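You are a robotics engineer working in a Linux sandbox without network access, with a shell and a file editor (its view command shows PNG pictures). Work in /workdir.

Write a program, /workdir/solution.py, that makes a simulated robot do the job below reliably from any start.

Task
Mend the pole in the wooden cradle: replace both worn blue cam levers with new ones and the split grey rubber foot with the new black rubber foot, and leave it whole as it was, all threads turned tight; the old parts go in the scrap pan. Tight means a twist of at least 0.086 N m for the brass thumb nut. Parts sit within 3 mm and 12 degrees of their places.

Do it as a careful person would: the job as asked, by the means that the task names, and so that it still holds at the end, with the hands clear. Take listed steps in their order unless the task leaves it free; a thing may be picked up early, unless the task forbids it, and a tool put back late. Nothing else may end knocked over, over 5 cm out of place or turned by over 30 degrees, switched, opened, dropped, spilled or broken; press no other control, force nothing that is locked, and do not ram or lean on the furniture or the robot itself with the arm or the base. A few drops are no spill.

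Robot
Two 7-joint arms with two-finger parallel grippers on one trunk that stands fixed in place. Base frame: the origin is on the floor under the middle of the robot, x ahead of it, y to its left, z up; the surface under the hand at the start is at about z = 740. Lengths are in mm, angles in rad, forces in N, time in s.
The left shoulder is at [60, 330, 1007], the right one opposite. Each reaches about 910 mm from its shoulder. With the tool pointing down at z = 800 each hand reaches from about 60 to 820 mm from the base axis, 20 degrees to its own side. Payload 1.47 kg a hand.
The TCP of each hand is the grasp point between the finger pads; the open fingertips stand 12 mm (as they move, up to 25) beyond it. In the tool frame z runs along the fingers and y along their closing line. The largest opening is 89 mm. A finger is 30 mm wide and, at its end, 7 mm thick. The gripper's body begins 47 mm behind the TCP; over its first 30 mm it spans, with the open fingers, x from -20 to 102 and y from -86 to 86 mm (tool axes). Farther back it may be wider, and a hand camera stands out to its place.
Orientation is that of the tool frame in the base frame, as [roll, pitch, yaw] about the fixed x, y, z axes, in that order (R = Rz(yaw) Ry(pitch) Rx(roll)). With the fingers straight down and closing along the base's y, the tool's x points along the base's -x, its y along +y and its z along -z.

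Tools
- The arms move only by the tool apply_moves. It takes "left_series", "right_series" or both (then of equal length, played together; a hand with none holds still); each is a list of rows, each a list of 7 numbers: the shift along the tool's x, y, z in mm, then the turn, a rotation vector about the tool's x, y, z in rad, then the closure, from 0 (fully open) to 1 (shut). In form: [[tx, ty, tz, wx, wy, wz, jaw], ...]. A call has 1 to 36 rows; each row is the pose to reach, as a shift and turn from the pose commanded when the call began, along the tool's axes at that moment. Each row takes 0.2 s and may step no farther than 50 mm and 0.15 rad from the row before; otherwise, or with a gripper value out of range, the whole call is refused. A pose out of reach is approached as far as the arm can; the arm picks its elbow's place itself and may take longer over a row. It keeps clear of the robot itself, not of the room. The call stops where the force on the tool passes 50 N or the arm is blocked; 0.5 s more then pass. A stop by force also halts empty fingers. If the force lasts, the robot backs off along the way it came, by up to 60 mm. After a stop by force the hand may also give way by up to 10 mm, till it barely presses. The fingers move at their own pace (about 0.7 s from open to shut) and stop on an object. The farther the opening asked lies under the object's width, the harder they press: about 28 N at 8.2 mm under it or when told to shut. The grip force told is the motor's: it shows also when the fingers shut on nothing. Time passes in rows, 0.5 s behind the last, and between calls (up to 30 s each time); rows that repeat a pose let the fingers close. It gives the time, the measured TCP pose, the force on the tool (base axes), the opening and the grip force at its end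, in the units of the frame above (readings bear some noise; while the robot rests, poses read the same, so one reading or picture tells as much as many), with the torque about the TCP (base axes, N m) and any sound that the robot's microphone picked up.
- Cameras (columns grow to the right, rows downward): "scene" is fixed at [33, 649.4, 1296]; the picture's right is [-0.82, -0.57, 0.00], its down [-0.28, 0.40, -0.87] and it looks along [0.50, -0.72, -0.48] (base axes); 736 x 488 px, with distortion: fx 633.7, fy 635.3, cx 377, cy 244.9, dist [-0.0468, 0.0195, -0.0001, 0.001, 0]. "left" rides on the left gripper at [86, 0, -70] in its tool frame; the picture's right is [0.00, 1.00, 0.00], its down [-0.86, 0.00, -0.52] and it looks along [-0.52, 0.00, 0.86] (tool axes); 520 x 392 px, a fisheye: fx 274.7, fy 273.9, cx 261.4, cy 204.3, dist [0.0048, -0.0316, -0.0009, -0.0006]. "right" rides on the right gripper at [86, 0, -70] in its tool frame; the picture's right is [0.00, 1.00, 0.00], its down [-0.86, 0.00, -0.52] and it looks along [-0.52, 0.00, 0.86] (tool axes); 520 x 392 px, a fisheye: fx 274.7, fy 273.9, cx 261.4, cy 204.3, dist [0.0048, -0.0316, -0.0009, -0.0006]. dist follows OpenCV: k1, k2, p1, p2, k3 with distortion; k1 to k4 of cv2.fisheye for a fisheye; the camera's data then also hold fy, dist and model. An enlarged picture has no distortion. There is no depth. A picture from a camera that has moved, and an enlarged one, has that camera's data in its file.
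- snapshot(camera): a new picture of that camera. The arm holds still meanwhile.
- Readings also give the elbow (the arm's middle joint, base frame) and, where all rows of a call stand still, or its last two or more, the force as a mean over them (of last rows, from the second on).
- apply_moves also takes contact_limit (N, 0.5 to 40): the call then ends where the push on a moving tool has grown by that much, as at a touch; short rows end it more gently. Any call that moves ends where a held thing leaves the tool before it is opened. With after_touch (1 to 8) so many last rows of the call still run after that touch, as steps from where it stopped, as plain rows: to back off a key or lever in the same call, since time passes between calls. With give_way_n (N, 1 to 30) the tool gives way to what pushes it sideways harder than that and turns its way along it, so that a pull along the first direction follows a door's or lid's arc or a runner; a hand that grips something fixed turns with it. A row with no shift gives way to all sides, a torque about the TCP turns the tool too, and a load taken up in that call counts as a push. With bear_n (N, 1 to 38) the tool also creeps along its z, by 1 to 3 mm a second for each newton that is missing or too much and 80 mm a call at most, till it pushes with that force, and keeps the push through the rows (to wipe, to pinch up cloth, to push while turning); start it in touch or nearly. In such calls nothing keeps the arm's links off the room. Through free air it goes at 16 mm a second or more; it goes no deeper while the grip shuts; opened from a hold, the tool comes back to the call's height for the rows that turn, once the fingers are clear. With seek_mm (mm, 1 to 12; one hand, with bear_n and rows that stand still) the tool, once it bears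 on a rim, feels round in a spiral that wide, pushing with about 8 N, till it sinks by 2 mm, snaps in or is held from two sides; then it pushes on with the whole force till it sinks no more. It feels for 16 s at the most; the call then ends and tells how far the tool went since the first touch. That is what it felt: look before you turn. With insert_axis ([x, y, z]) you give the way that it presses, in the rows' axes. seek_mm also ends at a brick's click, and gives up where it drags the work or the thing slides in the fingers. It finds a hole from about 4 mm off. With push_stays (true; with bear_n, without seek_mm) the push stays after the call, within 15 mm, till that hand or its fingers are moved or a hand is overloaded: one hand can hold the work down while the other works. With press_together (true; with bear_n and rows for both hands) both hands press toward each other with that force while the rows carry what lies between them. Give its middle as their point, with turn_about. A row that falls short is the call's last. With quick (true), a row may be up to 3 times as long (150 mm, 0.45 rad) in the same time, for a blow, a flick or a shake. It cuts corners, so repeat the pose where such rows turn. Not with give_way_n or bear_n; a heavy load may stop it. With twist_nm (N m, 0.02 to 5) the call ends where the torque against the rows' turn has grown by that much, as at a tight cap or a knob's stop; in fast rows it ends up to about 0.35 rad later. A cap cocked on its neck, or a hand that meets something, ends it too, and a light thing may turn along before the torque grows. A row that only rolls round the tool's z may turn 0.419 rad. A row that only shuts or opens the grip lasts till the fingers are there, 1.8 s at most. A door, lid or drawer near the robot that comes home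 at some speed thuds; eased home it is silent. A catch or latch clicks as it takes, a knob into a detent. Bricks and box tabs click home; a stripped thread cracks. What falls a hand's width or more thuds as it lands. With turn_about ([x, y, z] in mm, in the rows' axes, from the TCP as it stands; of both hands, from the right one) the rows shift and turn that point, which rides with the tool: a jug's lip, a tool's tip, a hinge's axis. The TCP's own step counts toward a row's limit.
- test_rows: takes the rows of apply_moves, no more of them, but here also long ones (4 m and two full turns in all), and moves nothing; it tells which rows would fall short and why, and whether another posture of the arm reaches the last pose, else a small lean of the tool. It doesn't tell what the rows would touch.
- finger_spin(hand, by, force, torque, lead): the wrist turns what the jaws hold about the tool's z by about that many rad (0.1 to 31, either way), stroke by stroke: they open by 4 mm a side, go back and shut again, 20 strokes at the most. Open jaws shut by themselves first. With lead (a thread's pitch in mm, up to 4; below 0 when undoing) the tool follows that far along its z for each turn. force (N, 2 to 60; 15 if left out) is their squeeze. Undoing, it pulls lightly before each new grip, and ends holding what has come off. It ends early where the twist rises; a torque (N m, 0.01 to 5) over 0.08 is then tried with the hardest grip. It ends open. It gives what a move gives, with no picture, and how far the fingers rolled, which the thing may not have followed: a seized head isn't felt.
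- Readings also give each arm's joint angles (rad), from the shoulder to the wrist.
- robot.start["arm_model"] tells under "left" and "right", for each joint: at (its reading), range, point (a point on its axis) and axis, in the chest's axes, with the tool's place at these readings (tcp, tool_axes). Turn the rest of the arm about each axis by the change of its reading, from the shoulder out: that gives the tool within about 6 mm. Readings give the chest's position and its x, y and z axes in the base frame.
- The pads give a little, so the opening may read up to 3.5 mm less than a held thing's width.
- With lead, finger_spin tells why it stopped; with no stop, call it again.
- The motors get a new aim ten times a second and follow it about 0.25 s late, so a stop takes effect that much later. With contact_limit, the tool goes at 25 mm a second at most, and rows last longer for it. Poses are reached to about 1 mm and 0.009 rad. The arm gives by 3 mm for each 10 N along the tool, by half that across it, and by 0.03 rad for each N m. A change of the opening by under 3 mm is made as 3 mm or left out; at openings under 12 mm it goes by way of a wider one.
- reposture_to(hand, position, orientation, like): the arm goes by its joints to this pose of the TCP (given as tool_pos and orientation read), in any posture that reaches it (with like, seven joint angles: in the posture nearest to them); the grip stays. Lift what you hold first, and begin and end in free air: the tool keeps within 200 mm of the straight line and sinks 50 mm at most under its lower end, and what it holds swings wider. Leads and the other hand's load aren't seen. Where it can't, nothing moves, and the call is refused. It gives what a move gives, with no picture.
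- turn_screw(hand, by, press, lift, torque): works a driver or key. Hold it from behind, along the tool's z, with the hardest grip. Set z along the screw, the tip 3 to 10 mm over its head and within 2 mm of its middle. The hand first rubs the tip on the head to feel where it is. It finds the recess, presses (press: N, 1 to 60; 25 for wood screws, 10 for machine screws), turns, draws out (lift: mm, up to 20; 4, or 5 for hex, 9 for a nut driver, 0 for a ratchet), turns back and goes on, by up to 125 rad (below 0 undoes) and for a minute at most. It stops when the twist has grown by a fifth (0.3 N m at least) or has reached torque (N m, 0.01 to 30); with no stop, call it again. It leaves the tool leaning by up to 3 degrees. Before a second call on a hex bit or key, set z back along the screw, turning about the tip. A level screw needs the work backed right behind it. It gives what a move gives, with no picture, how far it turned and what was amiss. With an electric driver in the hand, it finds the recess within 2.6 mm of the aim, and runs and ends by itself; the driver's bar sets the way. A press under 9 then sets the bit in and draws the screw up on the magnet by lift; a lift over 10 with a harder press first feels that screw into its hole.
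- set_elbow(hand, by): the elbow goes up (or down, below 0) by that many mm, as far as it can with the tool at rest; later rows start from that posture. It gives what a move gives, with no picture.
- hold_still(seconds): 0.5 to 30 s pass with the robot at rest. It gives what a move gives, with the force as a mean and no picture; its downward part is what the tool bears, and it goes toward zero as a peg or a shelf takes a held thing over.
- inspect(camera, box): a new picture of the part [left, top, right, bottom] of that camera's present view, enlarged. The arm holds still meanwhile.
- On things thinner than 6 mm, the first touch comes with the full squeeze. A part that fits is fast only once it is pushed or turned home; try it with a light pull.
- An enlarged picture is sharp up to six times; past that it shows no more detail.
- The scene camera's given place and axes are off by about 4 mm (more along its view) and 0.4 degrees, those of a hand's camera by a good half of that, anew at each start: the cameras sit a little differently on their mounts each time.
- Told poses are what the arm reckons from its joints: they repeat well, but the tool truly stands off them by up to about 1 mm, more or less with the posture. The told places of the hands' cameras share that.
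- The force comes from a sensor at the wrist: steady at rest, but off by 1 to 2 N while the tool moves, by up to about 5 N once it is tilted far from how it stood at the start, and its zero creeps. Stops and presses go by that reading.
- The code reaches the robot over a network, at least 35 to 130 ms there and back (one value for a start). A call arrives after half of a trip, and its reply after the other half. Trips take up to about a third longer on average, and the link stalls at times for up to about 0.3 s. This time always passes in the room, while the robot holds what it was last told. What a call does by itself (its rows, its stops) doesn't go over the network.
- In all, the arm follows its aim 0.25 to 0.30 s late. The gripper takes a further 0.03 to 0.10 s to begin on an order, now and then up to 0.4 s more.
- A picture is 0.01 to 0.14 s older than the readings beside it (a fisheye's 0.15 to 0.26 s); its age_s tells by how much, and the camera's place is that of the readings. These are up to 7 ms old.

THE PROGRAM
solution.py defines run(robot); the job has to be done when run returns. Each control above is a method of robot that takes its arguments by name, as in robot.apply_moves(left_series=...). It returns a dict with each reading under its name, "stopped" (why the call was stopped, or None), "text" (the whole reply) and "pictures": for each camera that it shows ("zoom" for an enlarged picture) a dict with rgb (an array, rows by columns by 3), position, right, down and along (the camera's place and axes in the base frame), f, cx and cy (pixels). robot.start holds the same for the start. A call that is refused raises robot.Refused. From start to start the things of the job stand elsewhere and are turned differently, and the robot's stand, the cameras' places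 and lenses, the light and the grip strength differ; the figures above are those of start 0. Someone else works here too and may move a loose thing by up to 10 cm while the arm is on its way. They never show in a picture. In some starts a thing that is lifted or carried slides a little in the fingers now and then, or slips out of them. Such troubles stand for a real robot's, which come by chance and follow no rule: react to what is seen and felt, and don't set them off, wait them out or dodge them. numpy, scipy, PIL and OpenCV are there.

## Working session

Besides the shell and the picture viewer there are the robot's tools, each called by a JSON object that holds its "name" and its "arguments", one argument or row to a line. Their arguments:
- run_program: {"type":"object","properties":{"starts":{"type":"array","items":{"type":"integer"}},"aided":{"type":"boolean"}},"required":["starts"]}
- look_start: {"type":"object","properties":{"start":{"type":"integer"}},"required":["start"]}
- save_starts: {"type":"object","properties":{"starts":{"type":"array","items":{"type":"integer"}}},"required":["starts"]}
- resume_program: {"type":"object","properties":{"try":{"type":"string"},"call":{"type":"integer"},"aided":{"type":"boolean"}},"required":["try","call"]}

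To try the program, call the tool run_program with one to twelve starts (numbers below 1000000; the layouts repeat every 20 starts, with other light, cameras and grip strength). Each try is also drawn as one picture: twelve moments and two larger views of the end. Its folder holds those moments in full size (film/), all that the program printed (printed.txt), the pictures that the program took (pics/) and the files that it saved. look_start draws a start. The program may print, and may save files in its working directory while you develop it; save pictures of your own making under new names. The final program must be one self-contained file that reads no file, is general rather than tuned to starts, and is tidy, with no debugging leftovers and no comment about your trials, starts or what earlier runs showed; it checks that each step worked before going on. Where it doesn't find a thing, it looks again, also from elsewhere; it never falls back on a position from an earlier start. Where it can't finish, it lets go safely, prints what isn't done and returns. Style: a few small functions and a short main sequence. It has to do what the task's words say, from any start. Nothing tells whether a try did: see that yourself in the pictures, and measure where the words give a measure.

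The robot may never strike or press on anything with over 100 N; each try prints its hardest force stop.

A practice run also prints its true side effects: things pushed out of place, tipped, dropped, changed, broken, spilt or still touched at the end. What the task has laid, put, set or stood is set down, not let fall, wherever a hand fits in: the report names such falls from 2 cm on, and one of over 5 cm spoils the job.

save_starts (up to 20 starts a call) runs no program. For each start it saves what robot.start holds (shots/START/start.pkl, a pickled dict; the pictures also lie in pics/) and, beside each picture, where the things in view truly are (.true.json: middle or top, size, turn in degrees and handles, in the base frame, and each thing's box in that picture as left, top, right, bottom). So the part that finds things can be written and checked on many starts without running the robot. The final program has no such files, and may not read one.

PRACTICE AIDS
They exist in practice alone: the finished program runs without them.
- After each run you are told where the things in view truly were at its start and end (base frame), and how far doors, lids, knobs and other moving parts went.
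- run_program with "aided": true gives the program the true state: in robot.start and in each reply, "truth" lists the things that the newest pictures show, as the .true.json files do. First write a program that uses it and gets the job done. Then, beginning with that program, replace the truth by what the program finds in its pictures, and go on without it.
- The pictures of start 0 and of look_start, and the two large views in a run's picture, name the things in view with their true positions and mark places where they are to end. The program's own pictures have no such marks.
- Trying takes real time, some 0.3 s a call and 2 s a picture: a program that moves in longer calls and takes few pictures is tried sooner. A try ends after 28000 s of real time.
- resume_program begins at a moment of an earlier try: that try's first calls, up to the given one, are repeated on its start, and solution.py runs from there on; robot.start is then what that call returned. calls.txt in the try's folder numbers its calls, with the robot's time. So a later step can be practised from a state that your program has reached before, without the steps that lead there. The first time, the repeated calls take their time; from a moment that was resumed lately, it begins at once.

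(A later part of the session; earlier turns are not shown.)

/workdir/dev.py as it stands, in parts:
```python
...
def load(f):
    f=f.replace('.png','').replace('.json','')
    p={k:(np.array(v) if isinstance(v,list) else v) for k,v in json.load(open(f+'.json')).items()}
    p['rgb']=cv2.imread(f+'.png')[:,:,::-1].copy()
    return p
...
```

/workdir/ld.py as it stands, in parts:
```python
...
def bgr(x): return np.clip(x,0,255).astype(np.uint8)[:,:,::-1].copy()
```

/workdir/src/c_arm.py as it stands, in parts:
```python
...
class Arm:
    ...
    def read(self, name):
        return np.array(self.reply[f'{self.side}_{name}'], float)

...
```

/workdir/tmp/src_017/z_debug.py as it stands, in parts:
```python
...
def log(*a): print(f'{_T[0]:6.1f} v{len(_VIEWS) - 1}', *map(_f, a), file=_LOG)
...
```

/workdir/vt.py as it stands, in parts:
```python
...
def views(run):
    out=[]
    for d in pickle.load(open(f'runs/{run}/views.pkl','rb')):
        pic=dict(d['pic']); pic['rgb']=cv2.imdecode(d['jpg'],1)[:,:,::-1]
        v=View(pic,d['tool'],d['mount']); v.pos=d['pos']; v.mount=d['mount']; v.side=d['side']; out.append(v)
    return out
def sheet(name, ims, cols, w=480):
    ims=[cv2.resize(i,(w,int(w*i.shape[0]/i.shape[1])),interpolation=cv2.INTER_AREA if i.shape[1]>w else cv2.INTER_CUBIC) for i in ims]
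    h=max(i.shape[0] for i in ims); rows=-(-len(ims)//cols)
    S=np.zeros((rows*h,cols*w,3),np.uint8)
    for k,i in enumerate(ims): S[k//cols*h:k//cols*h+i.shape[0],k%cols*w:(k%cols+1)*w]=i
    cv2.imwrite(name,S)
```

```bash
cd /workdir; for d in runs/018_start*; do echo "== $d"; grep -E "EVENT|FAILED|wide " $d/log.txt | grep -vE " (pop|snap) None" | cut -c1-120; done
```

```text
== runs/018_start60
== runs/018_start61
 564.3 v38 wide old lever 0.71 [566.3 23.5 758.5]
 569.6 v40 wide old lever 0.56 [570.4 60.5 758.5]
 575.7 v42 wide old lever 0.68 [576.2 -125.5 758.5]
 591.8 v45 EVENT missed old lever [0.3 0.9 22.7] [20.4]
 614.5 v48 EVENT missed old lever [-0.0 0.0 21.9] [20.4]
 637.0 v51 EVENT missed old lever [0.3 0.1 22.6] [20.4]
 659.5 v54 EVENT missed old lever [0.2 0.1 22.1] [20.4]
 682.0 v57 EVENT missed old lever [0.1 0.6 22.0] [20.4]
 683.1 v57 FAILED Trouble('the old lever could not be picked up') ['scrap_lever', 'deliver', 'take']
== runs/018_start64
== runs/018_start67
 710.1 v55 EVENT not over stud 5.03
 740.9 v56 EVENT not over stud 5.43
 772.8 v57 EVENT not over stud 5.63
 803.7 v58 EVENT not over stud 5.33
 833.5 v59 EVENT not over stud 4.53
 863.5 v60 EVENT not over stud 5.43
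 875.6 v60 FAILED Trouble('a part does not go over its stud') ['fit_lever', 'deliver', '<lambda>', 'put_over_stud']
== runs/018_start69
 540.5 v38 wide old lever 0.80 [366.4 -127.1 758.8]
== runs/018_start70
 345.3 v23 EVENT left [535.5 117.4 865.1] None stopped in row 2 (left hand): the held thing left the tool; the commanded
 345.3 v23 EVENT SLIPPED nut [535.5 117.4 865.1]
 350.1 v25 wide nut 0.74 [578.5 193.4 760.3]
 353.9 v27 wide nut 0.83 [580.2 195.4 760.3]
 358.6 v29 wide nut 0.65 [577.8 18.4 760.3]
 362.9 v31 wide nut 0.95 [468.5 78.0 760.3]
 383.0 v34 EVENT missed nut [-0.3 0.2 0.3] [0.0]
 390.4 v36 wide nut 0.87 [496.7 125.4 760.3]
 694.2 v63 EVENT left [466.6 245.9 865.4] None stopped in row 3 (left hand): the held thing left the tool; the commanded
 694.2 v63 EVENT SLIPPED new lever [466.6 245.9 865.4]
 698.1 v65 wide new lever 0.83 [459.6 313.9 758.8]
 773.0 v74 wide new lever 0.74 [480.9 251.5 764.8]
 778.4 v76 wide new lever 0.42 [490.6 570.5 764.8]
 782.0 v77 wide new lever 0.67 [481.2 251.5 764.8]
 787.6 v79 wide new lever 0.50 [308.9 199.1 764.8]
 790.8 v80 wide new lever 0.72 [482.9 252.0 764.8]
 793.4 v81 FAILED Trouble('the new lever was not found') ['fit_lever', 'deliver', 'take', 'look_for']
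== runs/018_start71
== runs/018_start72
 913.1 v74 EVENT missed nut [-0.0 0.1 -0.0] [0.0]
 920.8 v76 wide nut 0.94 [502.9 39.6 760.4]
== runs/018_start79
 536.2 v38 wide old lever 0.79 [415.1 25.0 758.6]
 541.3 v40 wide old lever 0.42 [426.9 87.0 758.6]
 544.6 v41 wide old lever 0.75 [362.3 -125.0 758.6]
 559.9 v44 EVENT missed old lever [1.0 0.2 21.8] [20.5]
 581.4 v47 EVENT missed old lever [-0.1 0.5 20.7] [20.5]
 603.0 v50 EVENT missed old lever [0.2 0.2 21.1] [20.5]
 624.4 v53 EVENT missed old lever [0.2 -0.0 21.6] [20.5]
 646.0 v56 EVENT missed old lever [0.2 0.4 22.2] [20.5]
 647.0 v56 FAILED Trouble('the old lever could not be picked up') ['scrap_lever', 'deliver', 'take']
== runs/018_start82
 920.0 v68 FAILED Trouble('a nut is tight but not down on its lever') ['screw_on']
== runs/018_start88
== runs/018_start97
```

```bash
cd /workdir && grep -E " (spot|close|measured|take|set down|pan) " runs/018_start61/log.txt | awk '$1>360 && $1<600' | cut -c1-110; echo; grep -E " (measured|in hand|over stud|take) " runs/018_start67/log.txt | awk '$1>660' | cut -c1-130;  echo; grep -E " (measured|in hand|over stud|tighten) " runs/018_start82/log.txt | awk '$1>740 || $1<240' | cut -c1-130
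```

```text
 372.2 v24 set down [-0.0 -0.3 0.5] 
 380.0 v25 spot [567.4 45.5 754.0] [-70.0 -100.0 -56.0] 38.00
 429.9 v27 set down [-0.1 0.5 -2.2] 
 443.4 v28 close old lever 0.62 [565.5 24.2 758.5] 1.59
 450.5 v30 measured [565.1 23.5 763.5] [-70.8 -121.8 -46.5]
 450.5 v30 take old lever [565.1 23.5 759.0] [568.7 60.6 790.3] 1.59
 475.8 v31 pan 0.77 [609.8 -143.7 790.0]
 485.6 v32 set down [0.5 -1.0 3.1] 
 490.7 v33 pan 0.95 [603.8 -139.7 790.0]
 498.4 v34 spot [567.4 45.5 754.0] [-70.0 -100.0 -56.0] 36.39
 548.2 v36 set down [0.6 -0.4 -1.5] 
 561.6 v37 close old lever 0.53 [566.6 24.9 758.5] 1.55
 566.7 v39 close old lever 0.56 [566.9 24.6 758.5] 1.59
 572.2 v41 close old lever 0.47 [566.4 63.6 758.5] -1.35
 578.1 v43 close old lever 0.67 [575.1 -124.4 758.5] -1.59
 585.2 v45 measured [574.5 -124.9 766.8] [-61.3 -270.2 -43.2]
 585.2 v45 take old lever [574.5 -124.9 762.3] [569.4 -161.8 793.6] -1.59

 668.6 v51 measured [487.3 167.8 808.7] [0.8 73.6 -1.4]
 678.5 v54 measured [408.3 359.1 769.7] [-78.6 264.7 -40.4]
 678.5 v54 take new lever [408.3 359.1 765.2] [416.5 395.5 796.5] 1.47
 694.8 v55 in hand [37.1 4.2 26.7] [39.4 4.2 26.7] [0.1 0.4 -0.0]
 710.1 v55 over stud [37.1 4.4 31.5] miss [-0.2 0.0 5.0] depth 5.03 [-0.5 0.9 3.0]
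 710.1 v55 EVENT not over stud 5.03
 725.6 v56 in hand [37.1 4.4 31.5] [37.0 3.9 31.5] [0.0 0.2 -0.0]
 740.9 v56 over stud [37.0 3.9 31.5] miss [-0.3 -0.3 5.4] depth 5.43 [-0.2 1.0 2.6]
 740.9 v56 EVENT not over stud 5.43
 756.5 v57 in hand [37.0 3.9 31.5] [37.0 4.1 31.5] [0.1 0.2 -0.0]
 772.8 v57 over stud [37.0 4.1 31.5] miss [-0.5 -0.1 5.6] depth 5.63 [-0.2 1.1 3.1]
 772.8 v57 EVENT not over stud 5.63
 789.2 v58 in hand [37.0 4.1 31.5] [37.2 4.0 31.5] [0.3 0.1 -0.0]
 803.7 v58 over stud [37.2 4.0 31.5] miss [-0.0 -0.2 5.3] depth 5.33 [-0.7 0.8 2.6]
 803.7 v58 EVENT not over stud 5.33
 819.2 v59 in hand [37.2 4.0 31.5] [37.0 3.8 31.5] [0.2 -0.0 -0.0]
 833.5 v59 over stud [37.0 3.8 31.5] miss [0.2 -0.5 4.5] depth 4.53 [-0.6 0.6 2.8]
 833.5 v59 EVENT not over stud 4.53
 848.0 v60 in hand [37.0 3.8 31.5] [37.4 4.0 31.5] [0.3 0.0 -0.0]
 863.5 v60 over stud [37.4 4.0 31.5] miss [-0.2 0.0 5.4] depth 5.43 [-0.1 1.0 2.8]
 863.5 v60 EVENT not over stud 5.43

  73.0 v12 measured [587.1 45.2 810.1] [-0.2 -0.1 -0.0]
 174.9 v14 measured [587.8 45.1 815.0] [0.6 -0.2 4.9]
 189.6 v16 measured [587.6 45.1 814.9] [0.3 -0.2 4.8]
 222.3 v19 measured [587.4 119.8 810.1] [0.4 74.4 0.0]
 741.1 v55 over stud [37.1 3.4 27.7] miss [-0.1 0.5 19.8] depth 19.81 [0.1 -0.1 0.3]
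 752.6 v58 measured [587.3 44.7 808.4] [0.0 -0.7 -1.7]
 761.9 v61 measured [519.0 80.8 766.2] [-68.2 35.7 -43.9]
 780.5 v62 in hand [-0.5 0.2 17.9] [-0.6 -0.8 17.9] [0.1 -0.1 0.0]
 796.5 v62 over stud [-0.5 -0.8 17.8] miss [0.4 -0.2 5.8] depth 5.81 [-0.5 0.1 2.2]
 801.6 v64 measured [587.8 44.5 815.1] [0.5 -0.9 5.0]
 881.0 v66 measured [587.9 45.7 810.8] [0.7 0.4 0.7]
 889.1 v66 tighten False 2.30 [0.0]
 899.9 v66 tighten False 2.30 [0.0]
 907.0   ~l [587.7 45.4 828.2] e [-0.2 -0.3 0.1] y 0.50 F [1.4 0.1 -0.3] op 15.1 23 stopped in row 6 (left hand): the torque grew 
 914.5 v66 tighten True 0.82 [0.0 0.8 1.1 0.9 0.9 1.1 1.4 1.6]
 920.0 v68 measured [588.6 46.3 811.3] [1.3 0.9 1.2]
```

```bash
cd /workdir && grep -E " (close|take|set down) " runs/018_start70/log.txt | awk '($1>340 && $1<420) || $1>690' | cut -c1-100; cat > tmp/a.py <<'E'
exec(open('vt.py').read())
ims=[]
for r,ii in (('018_start61',(37,)),('018_start67',(48,55)),('018_start70',(24,25,35,64,65,75))):
    V=views(r); ims+=[bgr(V[i].picture['rgb']) for i in ii]
sheet('tmp/a.jpg',ims,3,460)
E
python3 tmp/a.py
```

```text
 348.3 v24 close nut 0.29 [544.6 106.6 760.3] 1.55
 352.0 v26 close nut 0.35 [575.6 193.3 760.3] 1.53
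 355.8 v28 close nut 0.35 [575.5 192.5 760.3] 1.57
 360.5 v30 close nut 0.36 [575.7 20.8 760.3] 1.55
 364.6 v32 close nut 0.72 [466.7 79.4 760.3] 1.67
 370.6 v34 take nut [467.1 78.7 760.5] [467.1 78.7 784.0] 2.80
 388.6 v35 close nut 0.04 [461.9 73.8 760.3] 1.53
 392.4 v37 close nut 0.85 [495.3 126.1 760.3] 1.59
 398.3 v39 take nut [495.7 125.9 760.7] [495.7 125.9 784.2] 2.20
 695.7 v64 close new lever 0.43 [479.4 251.9 758.8] -1.15
 700.7 v66 close new lever 0.74 [458.3 312.1 758.8] 1.45
 707.4 v68 take new lever [458.5 309.2 765.4] [467.4 345.4 796.7] 1.45
 770.5 v73 close new lever 0.32 [458.5 307.1 764.8] -1.47
 775.4 v75 close new lever 0.41 [478.4 250.6 764.8] -1.15
 784.7 v78 close new lever 0.41 [478.4 250.6 764.8] -1.13
 793.4 v81 close new lever 0.40 [478.4 250.7 764.8] -1.13
```

View /workdir/tmp/a.jpg

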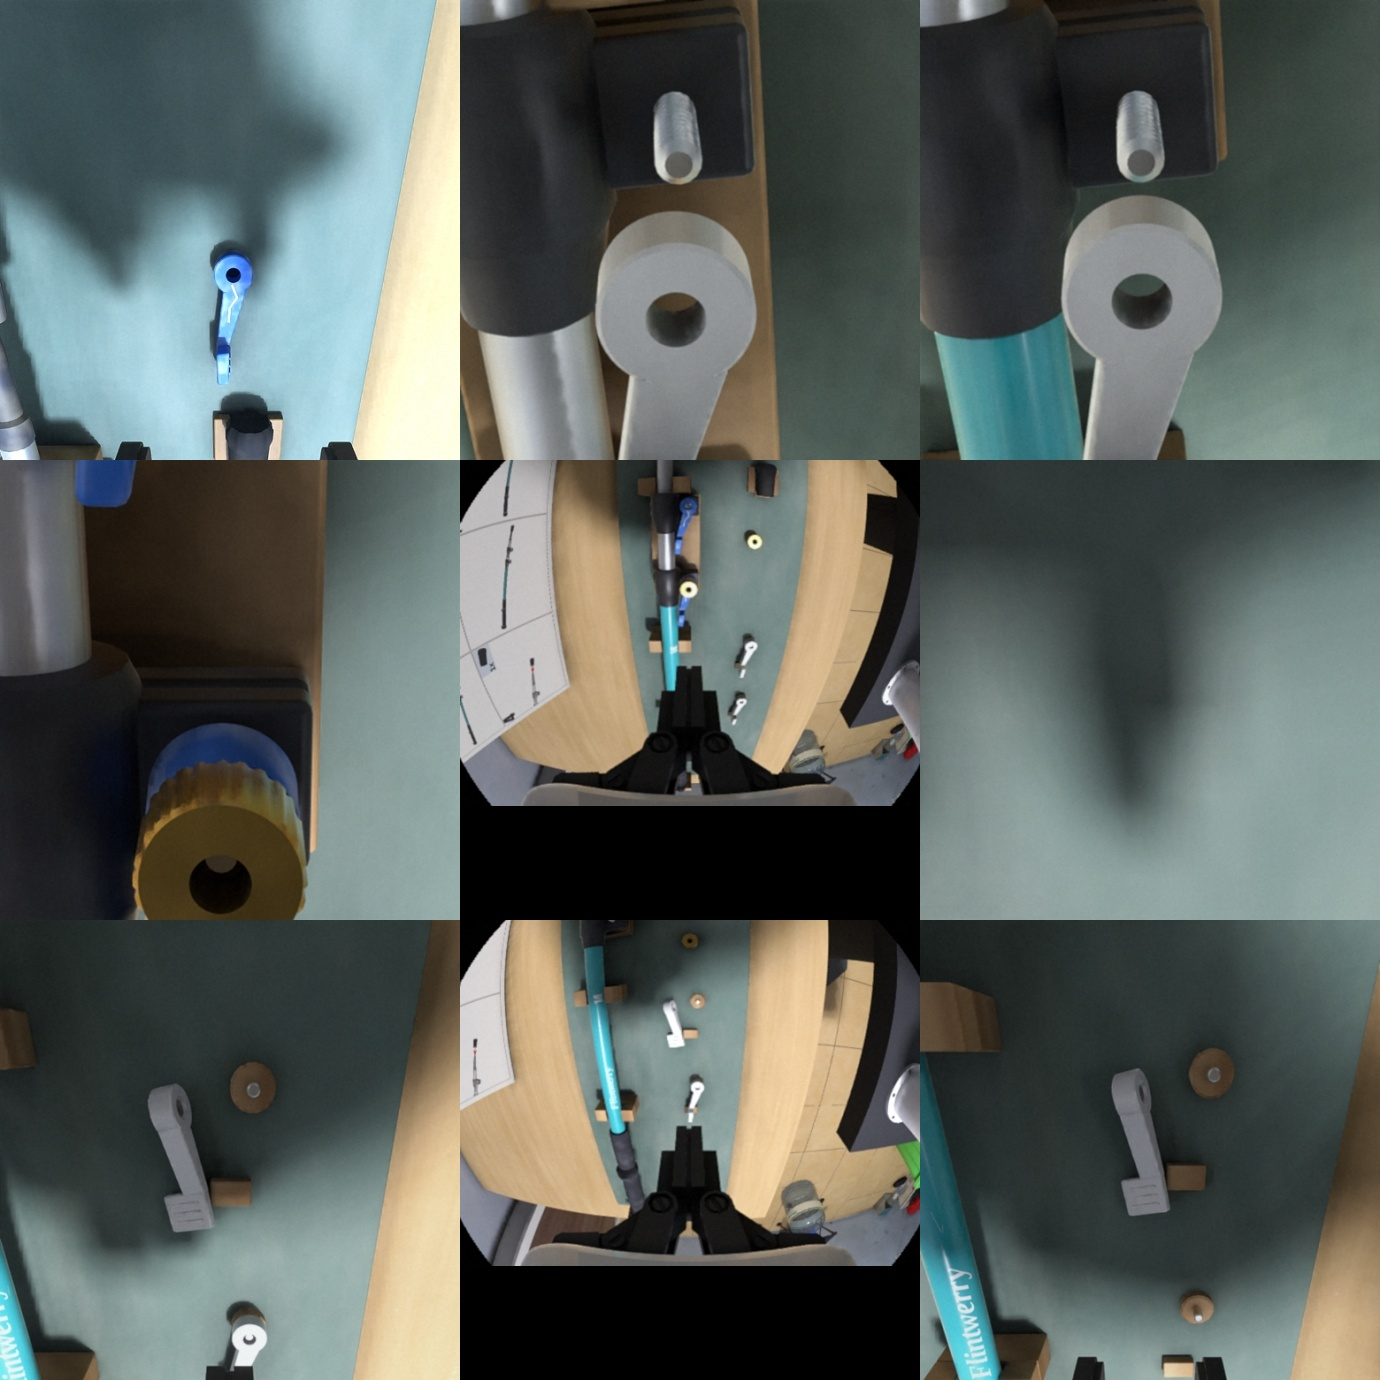

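```bash
cd /workdir && cp -r src tmp/src_018 && python3 - <<'E'
import pickle,re,glob,numpy as np
s=pickle.load(open('shots/0/start.pkl','rb'))
print(np.round(s['arm_model']['left']['range'],2).tolist())
for d in sorted(glob.glob('runs/018_start*')):
    L=open(d+'/log.txt').read()
    a=re.findall(r' in hand \[(\S+) \S+ (\S+)\] \[(\S+) .*\n(?:.*~.*\n)*.* over stud \[\S+ \S+ (\S+)\].* depth (\S+)',L)
    print(d[-2:], ' | '.join(f'dx {float(x1)-float(x0):+.1f} dep {float(dep)-(float(z1)-float(z0)):.1f}' for x0,z0,x1,z1,dep in a[:4]), re.findall(r'nut lifted \[\S+ \S+ (\S+)\]',L), [round(float(x),1) for x in re.findall(r'measured \[.*?\] \[\S+ \S+ (-[012]\.\d)\]',L) if float(x)<-.9])
E
grep -E " (strain|eased) " runs/018_start88/log.txt | cut -c1-90 | awk 'NR<9 || NR>14'
```

```text
[[-3.05, 3.05], [-2.02, 2.06], [-3.05, 3.05], [-0.05, 3.16], [-3.05, 3.05], [-1.66, 3.11], [-3.05, 3.05]]
60 dx +0.4 dep 18.5 | dx +0.2 dep 19.1 | dx +0.4 dep 5.2 | dx +0.4 dep 4.8 ['0.0', '-0.5'] [-2.0, -1.6, -1.6, -1.6]
61  ['0.0', '0.1'] []
64 dx +0.2 dep 18.8 | dx -0.4 dep 19.4 | dx -0.1 dep 5.1 | dx -0.4 dep 5.7 ['-0.1', '-0.4'] [-1.6, -1.8, -1.7, -1.7]
67 dx -0.1 dep 19.6 | dx +2.3 dep 0.2 | dx -0.1 dep 5.4 | dx +0.0 dep 5.6 ['-0.4', '-0.2'] [-1.4, -1.4]
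69 dx -0.1 dep 19.4 | dx +0.1 dep 19.0 | dx +0.0 dep 5.2 | dx +0.3 dep 6.0 ['-0.2', '-0.3'] [-1.7, -2.0, -1.8, -1.3]
70 dx +0.3 dep 19.1 ['-0.1', '-0.2', '-0.4'] [-1.7]
71 dx +0.7 dep 17.7 | dx +0.3 dep 19.1 | dx -0.3 dep 5.0 | dx +0.6 dep 4.4 ['-0.2', '-0.4'] [-1.9, -1.8, -1.9, -1.9]
72 dx +0.1 dep 19.3 | dx -0.4 dep 19.4 | dx -0.1 dep 4.9 | dx -0.2 dep 5.7 ['0.4', '-0.2'] [-2.1, -1.9, -2.5, -2.0]
79  ['0.2', '-0.1'] []
82 dx -0.2 dep 19.1 | dx +0.4 dep 18.9 | dx -0.1 dep 5.9 ['-0.1', '0.2'] [-1.8, -1.9, -1.7]
88 dx +0.3 dep 18.9 | dx +0.1 dep 19.4 | dx -0.6 dep 5.9 | dx +0.6 dep 5.1 ['-0.5', '-0.2'] []
97 dx +0.4 dep 18.8 | dx -0.6 dep 19.2 | dx -0.5 dep 6.2 | dx -0.4 dep 5.5 ['-0.3', '-0.3'] [-1.7, -2.0, -1.9, -1.8]
1114.4 v82 strain [-0.8 2.9 0.1] [3.0 0.2 -0.2] 0.90 
1115.4 v82 strain [-0.2 5.0 0.0] [3.0 0.2 -0.2] 2.30 
1116.5 v82 strain [2.2 9.0 0.1] [3.0 0.2 -0.2] 2.60 
1118.7 v82 strain [-0.9 10.9 0.0] [4.1 -8.6 -0.1] 2.70 
1119.9 v82 strain [-0.2 0.2 0.1] [4.1 -8.6 -0.1] 15.10 pop
1122.0 v82 strain [0.0 -0.2 0.1] [-0.8 0.8 0.5] 18.20 pop
1123.1 v82 strain [-0.3 0.0 -0.2] [-0.8 0.8 0.5] 21.00 pop
1124.1 v82 strain [-0.2 -0.1 0.0] [-0.8 0.8 0.5] 24.30 pop
1192.9 v87 strain [-0.6 -2.6 0.4] [2.7 0.5 -0.3] 3.40 
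1194.0 v87 strain [-0.6 -4.9 0.4] [2.7 0.5 -0.3] 5.10 
1195.0 v87 strain [-3.5 -8.6 2.3] [2.7 0.5 -0.3] 5.20 
1196.1 v87 strain [-2.2 -12.4 1.5] [2.7 0.5 -0.3] 5.40 
1198.2 v87 strain [-1.2 -14.0 0.4] [-2.2 10.3 2.4] 5.50 
1199.3 v87 strain [-3.8 -18.0 1.8] [-2.2 10.3 2.4] 5.50 
1200.4 v87 strain [-2.6 -20.9 2.0] [-2.2 10.3 2.4] 5.70 
1202.5 v87 strain [-2.6 -23.6 1.6] [-1.0 16.3 3.2] 5.90 
1203.6 v87 strain [-3.5 -27.5 2.8] [-1.0 16.3 3.2] 7.00 snap
1212.3 v87 eased [1.2 -2.4 -1.2] [-1.2 1.8 1.0]
```

```bash
cd /workdir; ls; wc -l src/*; cat mk.sh; cat src/a_core.py
```

```text
dev.py
ld.py
lib0.py
mk.sh
mont.py
pics
runs
shots
solution.py
src
start0
tmp
vt.py
  122 src/a_core.py
  125 src/b_vision.py
  153 src/c_arm.py
  495 src/d_job.py
   42 src/t_collect.py
   33 src/t_twist.py
   33 src/z_debug.py
 1003 total
cd /workdir/src && cat a_core.py b_vision.py c_arm.py d_job.py z_debug.py $1 > ../solution.py && python3 -c "import ast;ast.parse(open('../solution.py').read())"
"""Mend the hire pole: two new cam levers and a new rubber foot, the old parts into the scrap pan.

Lengths are in mm, angles in rad, forces in N. The hand cameras find everything. They are first
calibrated on the two brass nuts, since a stud leaves only about 1 mm of play.
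"""
import cv2
import numpy as np
from scipy.optimize import least_squares
from scipy.spatial.transform import Rotation

UP = np.array([0.0, 0.0, 1.0])

# The robot.
JAWS = 89.0                 # largest opening
FINGERTIP = 25.2            # fingertips beyond the TCP, at narrow openings
CAMERA = (86.0, 70.0)       # a hand camera, beside and above the TCP
REACH = 690.0               # from the shoulder, seen from above, with the tool pointing down
POSTURE = [0.4, -0.75, -0.2, 2.55, -0.15, 1.3, -1.3]
TABLE = 740.0

# The pole. Places count from the top of the tight nut nearest the foot: across, toward the handle, up.
STUD_SPACING = 75.0
BOARD, LUG, STUD_TOP = -56.0, -21.0, -4.0
TUBE_GRIP, FOOT_SEAT = (22.0, 210.0, -24.0), (22.0, -129.0, -24.0)
LEVER_PEGS, FOOT_REST, PAN_SIDE = [(-78.0, 165.0, -45.5), (-78.0, 265.0, -45.5)], (-78.0, -35.0, -44.5), (-60.0, -285.0, -20.0)
LEVER_SHUT, LEVER_SAG = -0.105, 0.19     # a lever's turn against the pole, and its droop without a nut
PADDLE = np.array([4.35, 37.0, 0.0])     # from the lever's eye
NUT_RING, LEVER_RING, STUD_RING = (2.73, 7.5), (2.9, 7.7), (1.5,)
PITCH, THREAD = 0.8, 5.0
TIGHT = 0.086                            # N m
STROKE = (0.3, 2.8)                      # the left hand's yaws between which it turns a nut


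class Trouble(Exception):
    """A step did not work and cannot be put right."""


class Slipped(Exception):
    """The carried thing has left the fingers."""


# ---------------------------------------------------------------- geometry

def turn(axis, angle):
    return Rotation.from_euler(axis, angle).as_matrix()


def tool_axes(yaw, lean=0.0):
    """Fingers down, turned by yaw about the vertical and leaned about their closing line."""
    return turn('z', yaw) @ np.diag([-1.0, 1.0, -1.0]) @ turn('y', lean)


def wrap(angle):
    return (angle + np.pi) % (2 * np.pi) - np.pi


def bearing(direction):
    return float(np.arctan2(direction[1], direction[0]))


def at_height(point, z):
    return np.array([point[0], point[1], z], float)


def apart(a, b):
    """The distance between two points, seen from above."""
    return float(np.hypot(a[0] - b[0], a[1] - b[1]))


class Pole:
    """The pole's frame, from the tops of its two nuts."""

    def __init__(self, nuts):
        self.origin, self.heading = nuts[0], bearing(nuts[1] - nuts[0])
        self.axes = turn('z', self.heading - np.pi / 2)

    def at(self, across, along, up):
        return self.origin + self.axes @ [across, along, up]

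    def local(self, points):
        return (points - self.origin) @ self.axes

    def stud(self, index, up=0.0):
        return self.at(0, index * STUD_SPACING, up)


class View:
    """A picture of a hand camera. mount corrects the camera's told place: a shift and a turn, in tool axes."""

    def __init__(self, picture, tool, mount):
        self.picture, self.tool = picture, tool
        self.eye = np.array(picture['position'], float) + tool @ mount[:3]
        self.axes = (tool @ Rotation.from_rotvec(mount[3:]).as_matrix() @ tool.T
                     @ np.column_stack([picture['right'], picture['down'], picture['along']]))

    def pixels(self, points):
        pic = self.picture
        local = (np.atleast_2d(points) - self.eye) @ self.axes
        xy = local[:, :2] / np.maximum(local[:, 2:], 1e-3)
        if pic.get('model') == 'fisheye':
            radius = np.linalg.norm(xy, axis=1, keepdims=True) + 1e-12
            angle = np.minimum(np.arctan(radius), 1.3)
            xy = xy / radius * angle * np.polyval([*pic['dist'][::-1], 1], angle ** 2)
        return xy * [pic['f'], pic.get('fy', pic['f'])] + [pic['cx'], pic['cy']]

    def sample(self, points):
        """The colours at a grid of points, and which of them the picture shows."""
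        uv = self.pixels(points.reshape(-1, 3)).reshape(*points.shape[:2], 2).astype(np.float32)
        rgb = np.asarray(self.picture['rgb'], np.float32)
        seen = (uv >= 0).all(2) & (uv <= [rgb.shape[1] - 1, rgb.shape[0] - 1]).all(2)
        return cv2.remap(rgb, uv[..., 0], uv[..., 1], cv2.INTER_LINEAR, borderMode=cv2.BORDER_REPLICATE), seen

    def slide(self, points, z):
        """The points at height z on the lines of sight through these points."""
        return self.eye + (points - self.eye) * (z - self.eye[2]) / (points[..., 2:] - self.eye[2])


def crossing(sightings):
    """Where the lines of sight through (view, point) pairs meet."""
    rays = [(point - view.eye) / np.linalg.norm(point - view.eye) for view, point in sightings]
    across = [np.eye(3) - np.outer(ray, ray) for ray in rays]
    return np.linalg.solve(sum(across), sum(a @ view.eye for a, (view, _) in zip(across, sightings)))
```

```bash
cd /workdir; cat src/b_vision.py
```

```text
# ---------------------------------------------------------------- finding things in pictures

def slopes(image):
    """The image's gradient, as complex numbers."""
    down, right = np.gradient(image, axis=(0, 1))
    return right + 1j * down


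class Plan:
    """A view seen from above: a level square, half mm to each side of middle, at grain mm a pixel."""

    def __init__(self, view, middle, half, grain):
        ticks = np.arange(-round(half / grain), round(half / grain) + 1) * grain
        self.grain = grain
        self.points = middle + np.dstack([*np.meshgrid(ticks, ticks), np.zeros((len(ticks),) * 2)])
        self.distance = np.linalg.norm(self.points - middle, axis=2)
        rgb, self.seen = view.sample(self.points)
        self.level = np.log(cv2.GaussianBlur(rgb, (0, 0), 1.0) + 12)

    def blue(self):
        red, green, blue = self.level.transpose(2, 0, 1)
        return (blue - red > 0.5) & (blue - green > 0.25) & self.seen

    def correlate(self, field, pattern):
        """How well the complex pattern, centred on each pixel, agrees with the complex field (1 at most)."""
        field, pattern = field * self.seen, pattern / np.abs(pattern).sum()
        return sum(cv2.filter2D(part(field).astype(np.float32), -1, part(pattern).astype(np.float32),
                                borderType=cv2.BORDER_CONSTANT) for part in (np.real, np.imag))

    def ring_scores(self, radii):
        """For each pixel, how much of the circles of these radii about it lies on edges."""
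        slope = slopes(self.level)
        field = (slope ** 2).sum(2) / ((np.abs(slope) ** 2).sum(2) + 0.035 ** 2)
        ticks = np.arange(-int(max(radii) / self.grain) - 2, int(max(radii) / self.grain) + 3)
        offset = ticks + 1j * ticks[:, None]
        weight = sum(np.maximum(0, 1 - np.abs(np.abs(offset) - r / self.grain)) / r for r in radii)
        return self.correlate(field, weight * np.exp(2j * np.angle(offset)))

    def peaks(self, scores, count=1, spacing=1.0):
        """The best places as (score, point), at least spacing apart."""
        scores, found = scores.astype(np.float32), []
        for _ in range(count):
            row, column = np.unravel_index(scores.argmax(), scores.shape)
            found.append((float(scores[row, column]), self.points[row, column]))
            cv2.circle(scores, (int(column), int(row)), int(spacing / self.grain), -1.0, -1)
        return found


def fit_circle(view, middle, radius):
    """Fit a level circle to the edges near a guess. Gives its middle and the share of it that was seen."""
    angles = np.linspace(0, 2 * np.pi, 90, endpoint=False)
    rays = np.column_stack([np.cos(angles), np.sin(angles), np.zeros(90)])
    model = rays + UP
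    for width in (0.6, 0.35):
        ticks = radius + np.linspace(-width, width, 41)
        rgb, seen = view.sample(middle + rays[:, None] * ticks[:, None])
        steep = np.linalg.norm(np.gradient(cv2.GaussianBlur(np.sqrt(rgb + 12), (9, 1), 0), axis=1), axis=2)
        crest = np.maximum(steep - 0.7 * steep.max(1, keepdims=True), 1e-9)
        edge = crest @ ticks / crest.sum(1)
        good = seen.all(1) & (np.abs(steep.argmax(1) - 20) < 18)
        if good.sum() < 20:
            return middle, 0.0
        fit = least_squares(lambda p: (model @ p - edge)[good], [0, 0, radius], loss='cauchy', f_scale=0.04).x
        middle, radius = middle + at_height(fit, 0), fit[2]
    return middle, float(np.mean(good & (np.abs(model @ fit - edge) < 0.1)))


def find_ring(view, guess, radii, within):
    """The middle of a level ring near guess, at the height of guess, or None."""
    plan = Plan(view, guess, within + max(radii) + 1, min(0.2, min(radii) / 12))
    score, middle = plan.peaks(plan.ring_scores(radii) - (plan.distance > within))[0]
    middle, share = fit_circle(view, middle, radii[0])
    log('ring', radii[0], 'score', score, 'share', share, 'off', middle - guess)
    return middle if score > 0.4 and share > 0.5 else None


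def prism(corners, low, high):
    return np.array([(x, y, z) for x, y in corners for z in (low, high)], float)


def lathe(*sections):
    """A body turned about its z axis, from its (z, radius) sections."""
    angles = np.linspace(0, 2 * np.pi, 32, endpoint=False)
    return np.array([(r * np.cos(a), r * np.sin(a), z) for z, r in sections for a in angles])


class Shape:
    """A part's convex pieces, and the mix of log red, green and blue in which it stands out from the board."""

    def __init__(self, pieces, contrast):
        self.pieces, self.contrast = pieces, np.array(contrast, np.float32)
        self.rest = -np.vstack(pieces)[:, 2].min()
        self.radius = 1.4 * np.linalg.norm(np.vstack(pieces), axis=1).max()

    def outline(self, view, origin, axes, grain):
        """Its silhouette in a plan about its origin."""
        half = int(self.radius / grain) + 3
        mask = np.zeros((8 * half + 4,) * 2, np.uint8)
        for piece in self.pieces:
            flat = (view.slide(origin + piece @ axes.T, origin[2]) - origin)[:, :2]
            cv2.fillConvexPoly(mask, cv2.convexHull(np.int32(4 * (flat / grain + half) + 2)), 255)
        mask = cv2.resize(mask, None, fx=0.25, fy=0.25, interpolation=cv2.INTER_AREA)
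        return cv2.GaussianBlur(mask.astype(np.float32), (0, 0), 0.7)

    def match(self, view, guess, attitudes, within, grain, allowed=None):
        """Its best fit near guess, over the attitudes, as (score, origin, axes)."""
        plan = Plan(view, guess, within + self.radius, grain)
        slope = slopes(plan.level @ self.contrast)
        field = slope / np.hypot(np.abs(slope), 0.04)
        barred = (plan.distance > within) | (~allowed(plan.points) if allowed else False)
        fits = [(*plan.peaks(plan.correlate(field, slopes(self.outline(view, guess, axes, grain))) - barred)[0], axes)
                for axes in attitudes]
        return max(fits, key=lambda fit: fit[0])

    def refine(self, view, origin, axes):
        return self.match(view, origin, [turn('z', a) @ axes for a in np.linspace(-0.1, 0.1, 11)], 2.5, 0.3)


LEVER = [lathe((-4.5, 7.8), (4.5, 7.8)), prism([(-4.9, 5.8), (4.1, 6.8), (6.9, 30), (2.1, 30)], -4, 4),
         prism([(1.8, 29.9), (7, 29.9), (7, 44.2), (1.8, 44.2)], -4.5, 13.5)]
FOOT = [piece[:, [0, 2, 1]] for piece in (lathe((18, 9.1), (-7, 10.7)), lathe((-7, 10.7), (-12, 11.9), (-15, 11.8), (-18, 9.6)))]
NEW_LEVER, OLD_LEVER = Shape(LEVER, [1, 0, 0]), Shape(LEVER, [-1, 0, 1])
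NEW_FOOT, NUT = Shape(FOOT, [0, -1, 0]), Shape([lathe((-6, 7.7), (6, 7.7))], [1, 0, -1])
```

```bash
cd /workdir; cat src/c_arm.py
```

```text
# ---------------------------------------------------------------- arms

class Arm:
    """One arm with its camera. Rows count from the pose last commanded, so that pose (the aim) is tracked."""

    def __init__(self, robot, side):
        self.robot, self.side, self.reply = robot, side, robot.start
        self.sign = 1 if side == 'left' else -1
        self.shoulder = np.array(robot.start['arm_model'][side]['point'][0]) + robot.start['chest position']
        self.home = self.shoulder + [240, 120 * self.sign, 0]
        self.lens, self.lens_pose, self.mount = robot.start['pictures'][side], (self.pos, self.axes), np.zeros(6)
        self.pole = None                # the pole's frame as this arm's camera sees it
        self.safe = TABLE + 140         # the height at which the hand clears the work
        self.opening, self.load, self.tare = JAWS, None, self.read('ft_force')
        self.aim_from_readings()

    def read(self, name):
        return np.array(self.reply[f'{self.side}_{name}'], float)

    @property
    def pos(self):
        return self.read('tool_pos')

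    @property
    def axes(self):
        return Rotation.from_euler('xyz', self.read('orientation')).as_matrix()

    @property
    def force(self):
        return self.read('ft_force') - self.tare

    def aim_from_readings(self):
        wrist = self.sign * (self.read('joint angles')[6] + 2.6)
        self.aim, self.aim_axes = self.pos, self.axes
        self.yaw, self.lean = wrist + wrap(bearing(self.axes[:, 1]) - np.pi / 2 - wrist), 0.0

    def wrist_yaw(self, yaw):
        """The same direction as yaw, within the wrist's range."""
        return 2.6 * self.sign + wrap(yaw - 2.6 * self.sign)

    def reaches(self, points, margin=0.0):
        return np.linalg.norm((points - self.shoulder)[..., :2], axis=-1) < REACH - margin

    def within_reach(self, point):
        """The point itself, or the nearest one that the hand reaches."""
        return point + max(0.0, 1 - REACH / apart(point, self.shoulder)) * at_height(self.shoulder - point, 0)

    def follow(self, poses, **limits):
        """Play poses (position, yaw, lean, opening), a row each. True if a limit ended the call early."""
        rows = [[*(self.aim_axes.T @ (pos - self.aim)),
                 *Rotation.from_matrix(self.aim_axes.T @ tool_axes(yaw, lean)).as_rotvec(), 1 - opening / JAWS]
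                for pos, yaw, lean, opening in poses]
        self.reply = self.robot.apply_moves(**{self.side + '_series': np.array(rows).tolist()}, **limits)
        log_move(self, poses, limits)
        start, (self.aim, self.yaw, self.lean, self.opening) = self.aim, poses[-1]
        way, self.aim_axes, stopped = self.aim - start, tool_axes(self.yaw, self.lean), bool(self.reply['stopped'])
        if stopped and 'contact_limit' in limits and way @ way > 0.01:
            self.aim = start + way * ((self.pos - start) @ way) / (way @ way)
        elif stopped or 'out of reach' in self.reply['text']:
            self.aim_from_readings()
        if self.load and self.read('opening') < self.load / 2:
            self.load = None
            raise Slipped
        return stopped

    def move(self, pos=None, yaw=None, lean=None, opening=None, step=35.0, twist=0.14, rest=0, **limits):
        """Go straight to a pose, by step and twist a row, and rest there for some rows."""
        start = np.r_[self.aim, self.yaw, self.lean]
        end = np.r_[self.aim if pos is None else pos, self.yaw if yaw is None else yaw,
                    self.lean if lean is None else lean]
        opening, way = self.opening if opening is None else opening, end - start
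        count = int(np.ceil(max(np.linalg.norm(way[:3]) / step, np.linalg.norm(way[3:]) / twist, 1)))
        poses = [(q[:3], q[3], q[4], opening) for q in [*np.linspace(start, end, count + 1)[1:], *[end] * rest]]
        per_call = 36 if abs(way[3]) < 3 else int(2.9 / twist)
        return any(self.follow(poses[i:i + per_call], **limits) for i in range(0, len(poses), per_call))

    def trim(self):
        """At rest in free air the arm stands at its aim and bears no force: correct the drift of both."""
        drift = Rotation.from_matrix(self.axes @ self.aim_axes.T).as_rotvec()
        self.aim_axes = Rotation.from_rotvec(0.1 * drift).as_matrix() @ self.aim_axes
        self.aim, self.tare = self.aim + 0.25 * (self.pos - self.aim), self.read('ft_force')

    def rise(self):
        if self.aim[2] < self.safe - 2:
            self.move(at_height(self.aim, self.safe), step=20)

    def travel(self, point, yaw=None, opening=None):
        """Go over the work to above point (or to point, if it is higher)."""
        self.rise()
        point = at_height(point, max(point[2], self.safe))
        if not self.reaches(point, -20):
            raise Trouble(f'the {self.side} hand cannot reach {point.round()}')
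        if self.move(point, None if yaw is None else self.wrist_yaw(yaw), 0.0, opening, rest=2):
            raise Trouble(f'the {self.side} arm was stopped on its way')
        self.trim()

    def park(self):
        self.travel(self.home, self.sign * np.pi / 2)

    def get_ready(self):
        """Go home in a posture that leaves the wrist free to turn."""
        self.yaw, self.aim, self.aim_axes = self.sign * np.pi / 2, self.home, tool_axes(self.sign * np.pi / 2)
        self.reply = self.robot.reposture_to(hand=self.side, position=self.aim.tolist(), like=POSTURE,
                                             orientation=Rotation.from_matrix(self.aim_axes).as_euler('xyz').tolist())

    def lower(self, z, near=12.0, force=3.0):
        """Feel down to the height z, slowly over the last near mm. True if something was touched on the way."""
        if self.aim[2] > z + near + 1:
            if self.move(at_height(self.aim, z + near), step=4.5, rest=1, contact_limit=4.0):
                return True
            self.trim()
        return self.move(at_height(self.aim, z), step=1.5, contact_limit=force)

    def nudge(self, direction, step):
        """A small step that gives way to forces across it. Gives the force against direction, read at rest."""
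        across = self.force - (self.force @ direction) * direction
        self.move(self.aim + step * direction + 0.3 * across * (np.linalg.norm(across) > 1.0), rest=1)
        return -self.force @ direction

    def creep(self, direction, way, force):
        """Go that way in small steps. True if the force against them passed force first."""
        return any(self.nudge(direction, 0.8) > force for _ in range(int(np.ceil(way / 0.8))))

    def grip(self):
        self.tare = self.read('ft_force')
        self.move(opening=0.0, rest=1)
        return float(self.read('opening'))

    def release(self, opening):
        self.load = None
        self.move(opening=opening, rest=1)

    def face(self, point, yaw, above=0.0, opening=None):
        """Bring the camera to where it looks steeply down on point, clear of the fingers."""
        z = max(self.safe, point[2] + above)
        aside = CAMERA[0] - 0.27 * (z + CAMERA[1] - point[2])
        self.travel(self.within_reach(at_height(point, z) - aside * tool_axes(yaw)[:, 0]), yaw, opening)

    def snapshot(self):
        return View(self.robot.snapshot(camera=self.side)['pictures'][self.side], self.axes, self.mount)

    def close_up(self, point, half):
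        """An enlarged picture of what lies within half of point."""
        then_pos, then_axes = self.lens_pose
        view = View(self.lens, then_axes, self.mount)
        point = then_pos + then_axes @ self.axes.T @ (point - self.pos)
        size = np.array(self.lens['rgb'].shape[1::-1])
        span = np.clip(self.lens['f'] * half / np.linalg.norm(point - view.eye), 40, size[1] / 2 - 1)
        middle = np.clip(view.pixels(point)[0], span, size - span)
        reply = self.robot.inspect(camera=self.side, box=[int(v) for v in (*(middle - span), *(middle + span))])
        return View(reply['pictures']['zoom'], self.axes, self.mount)
```

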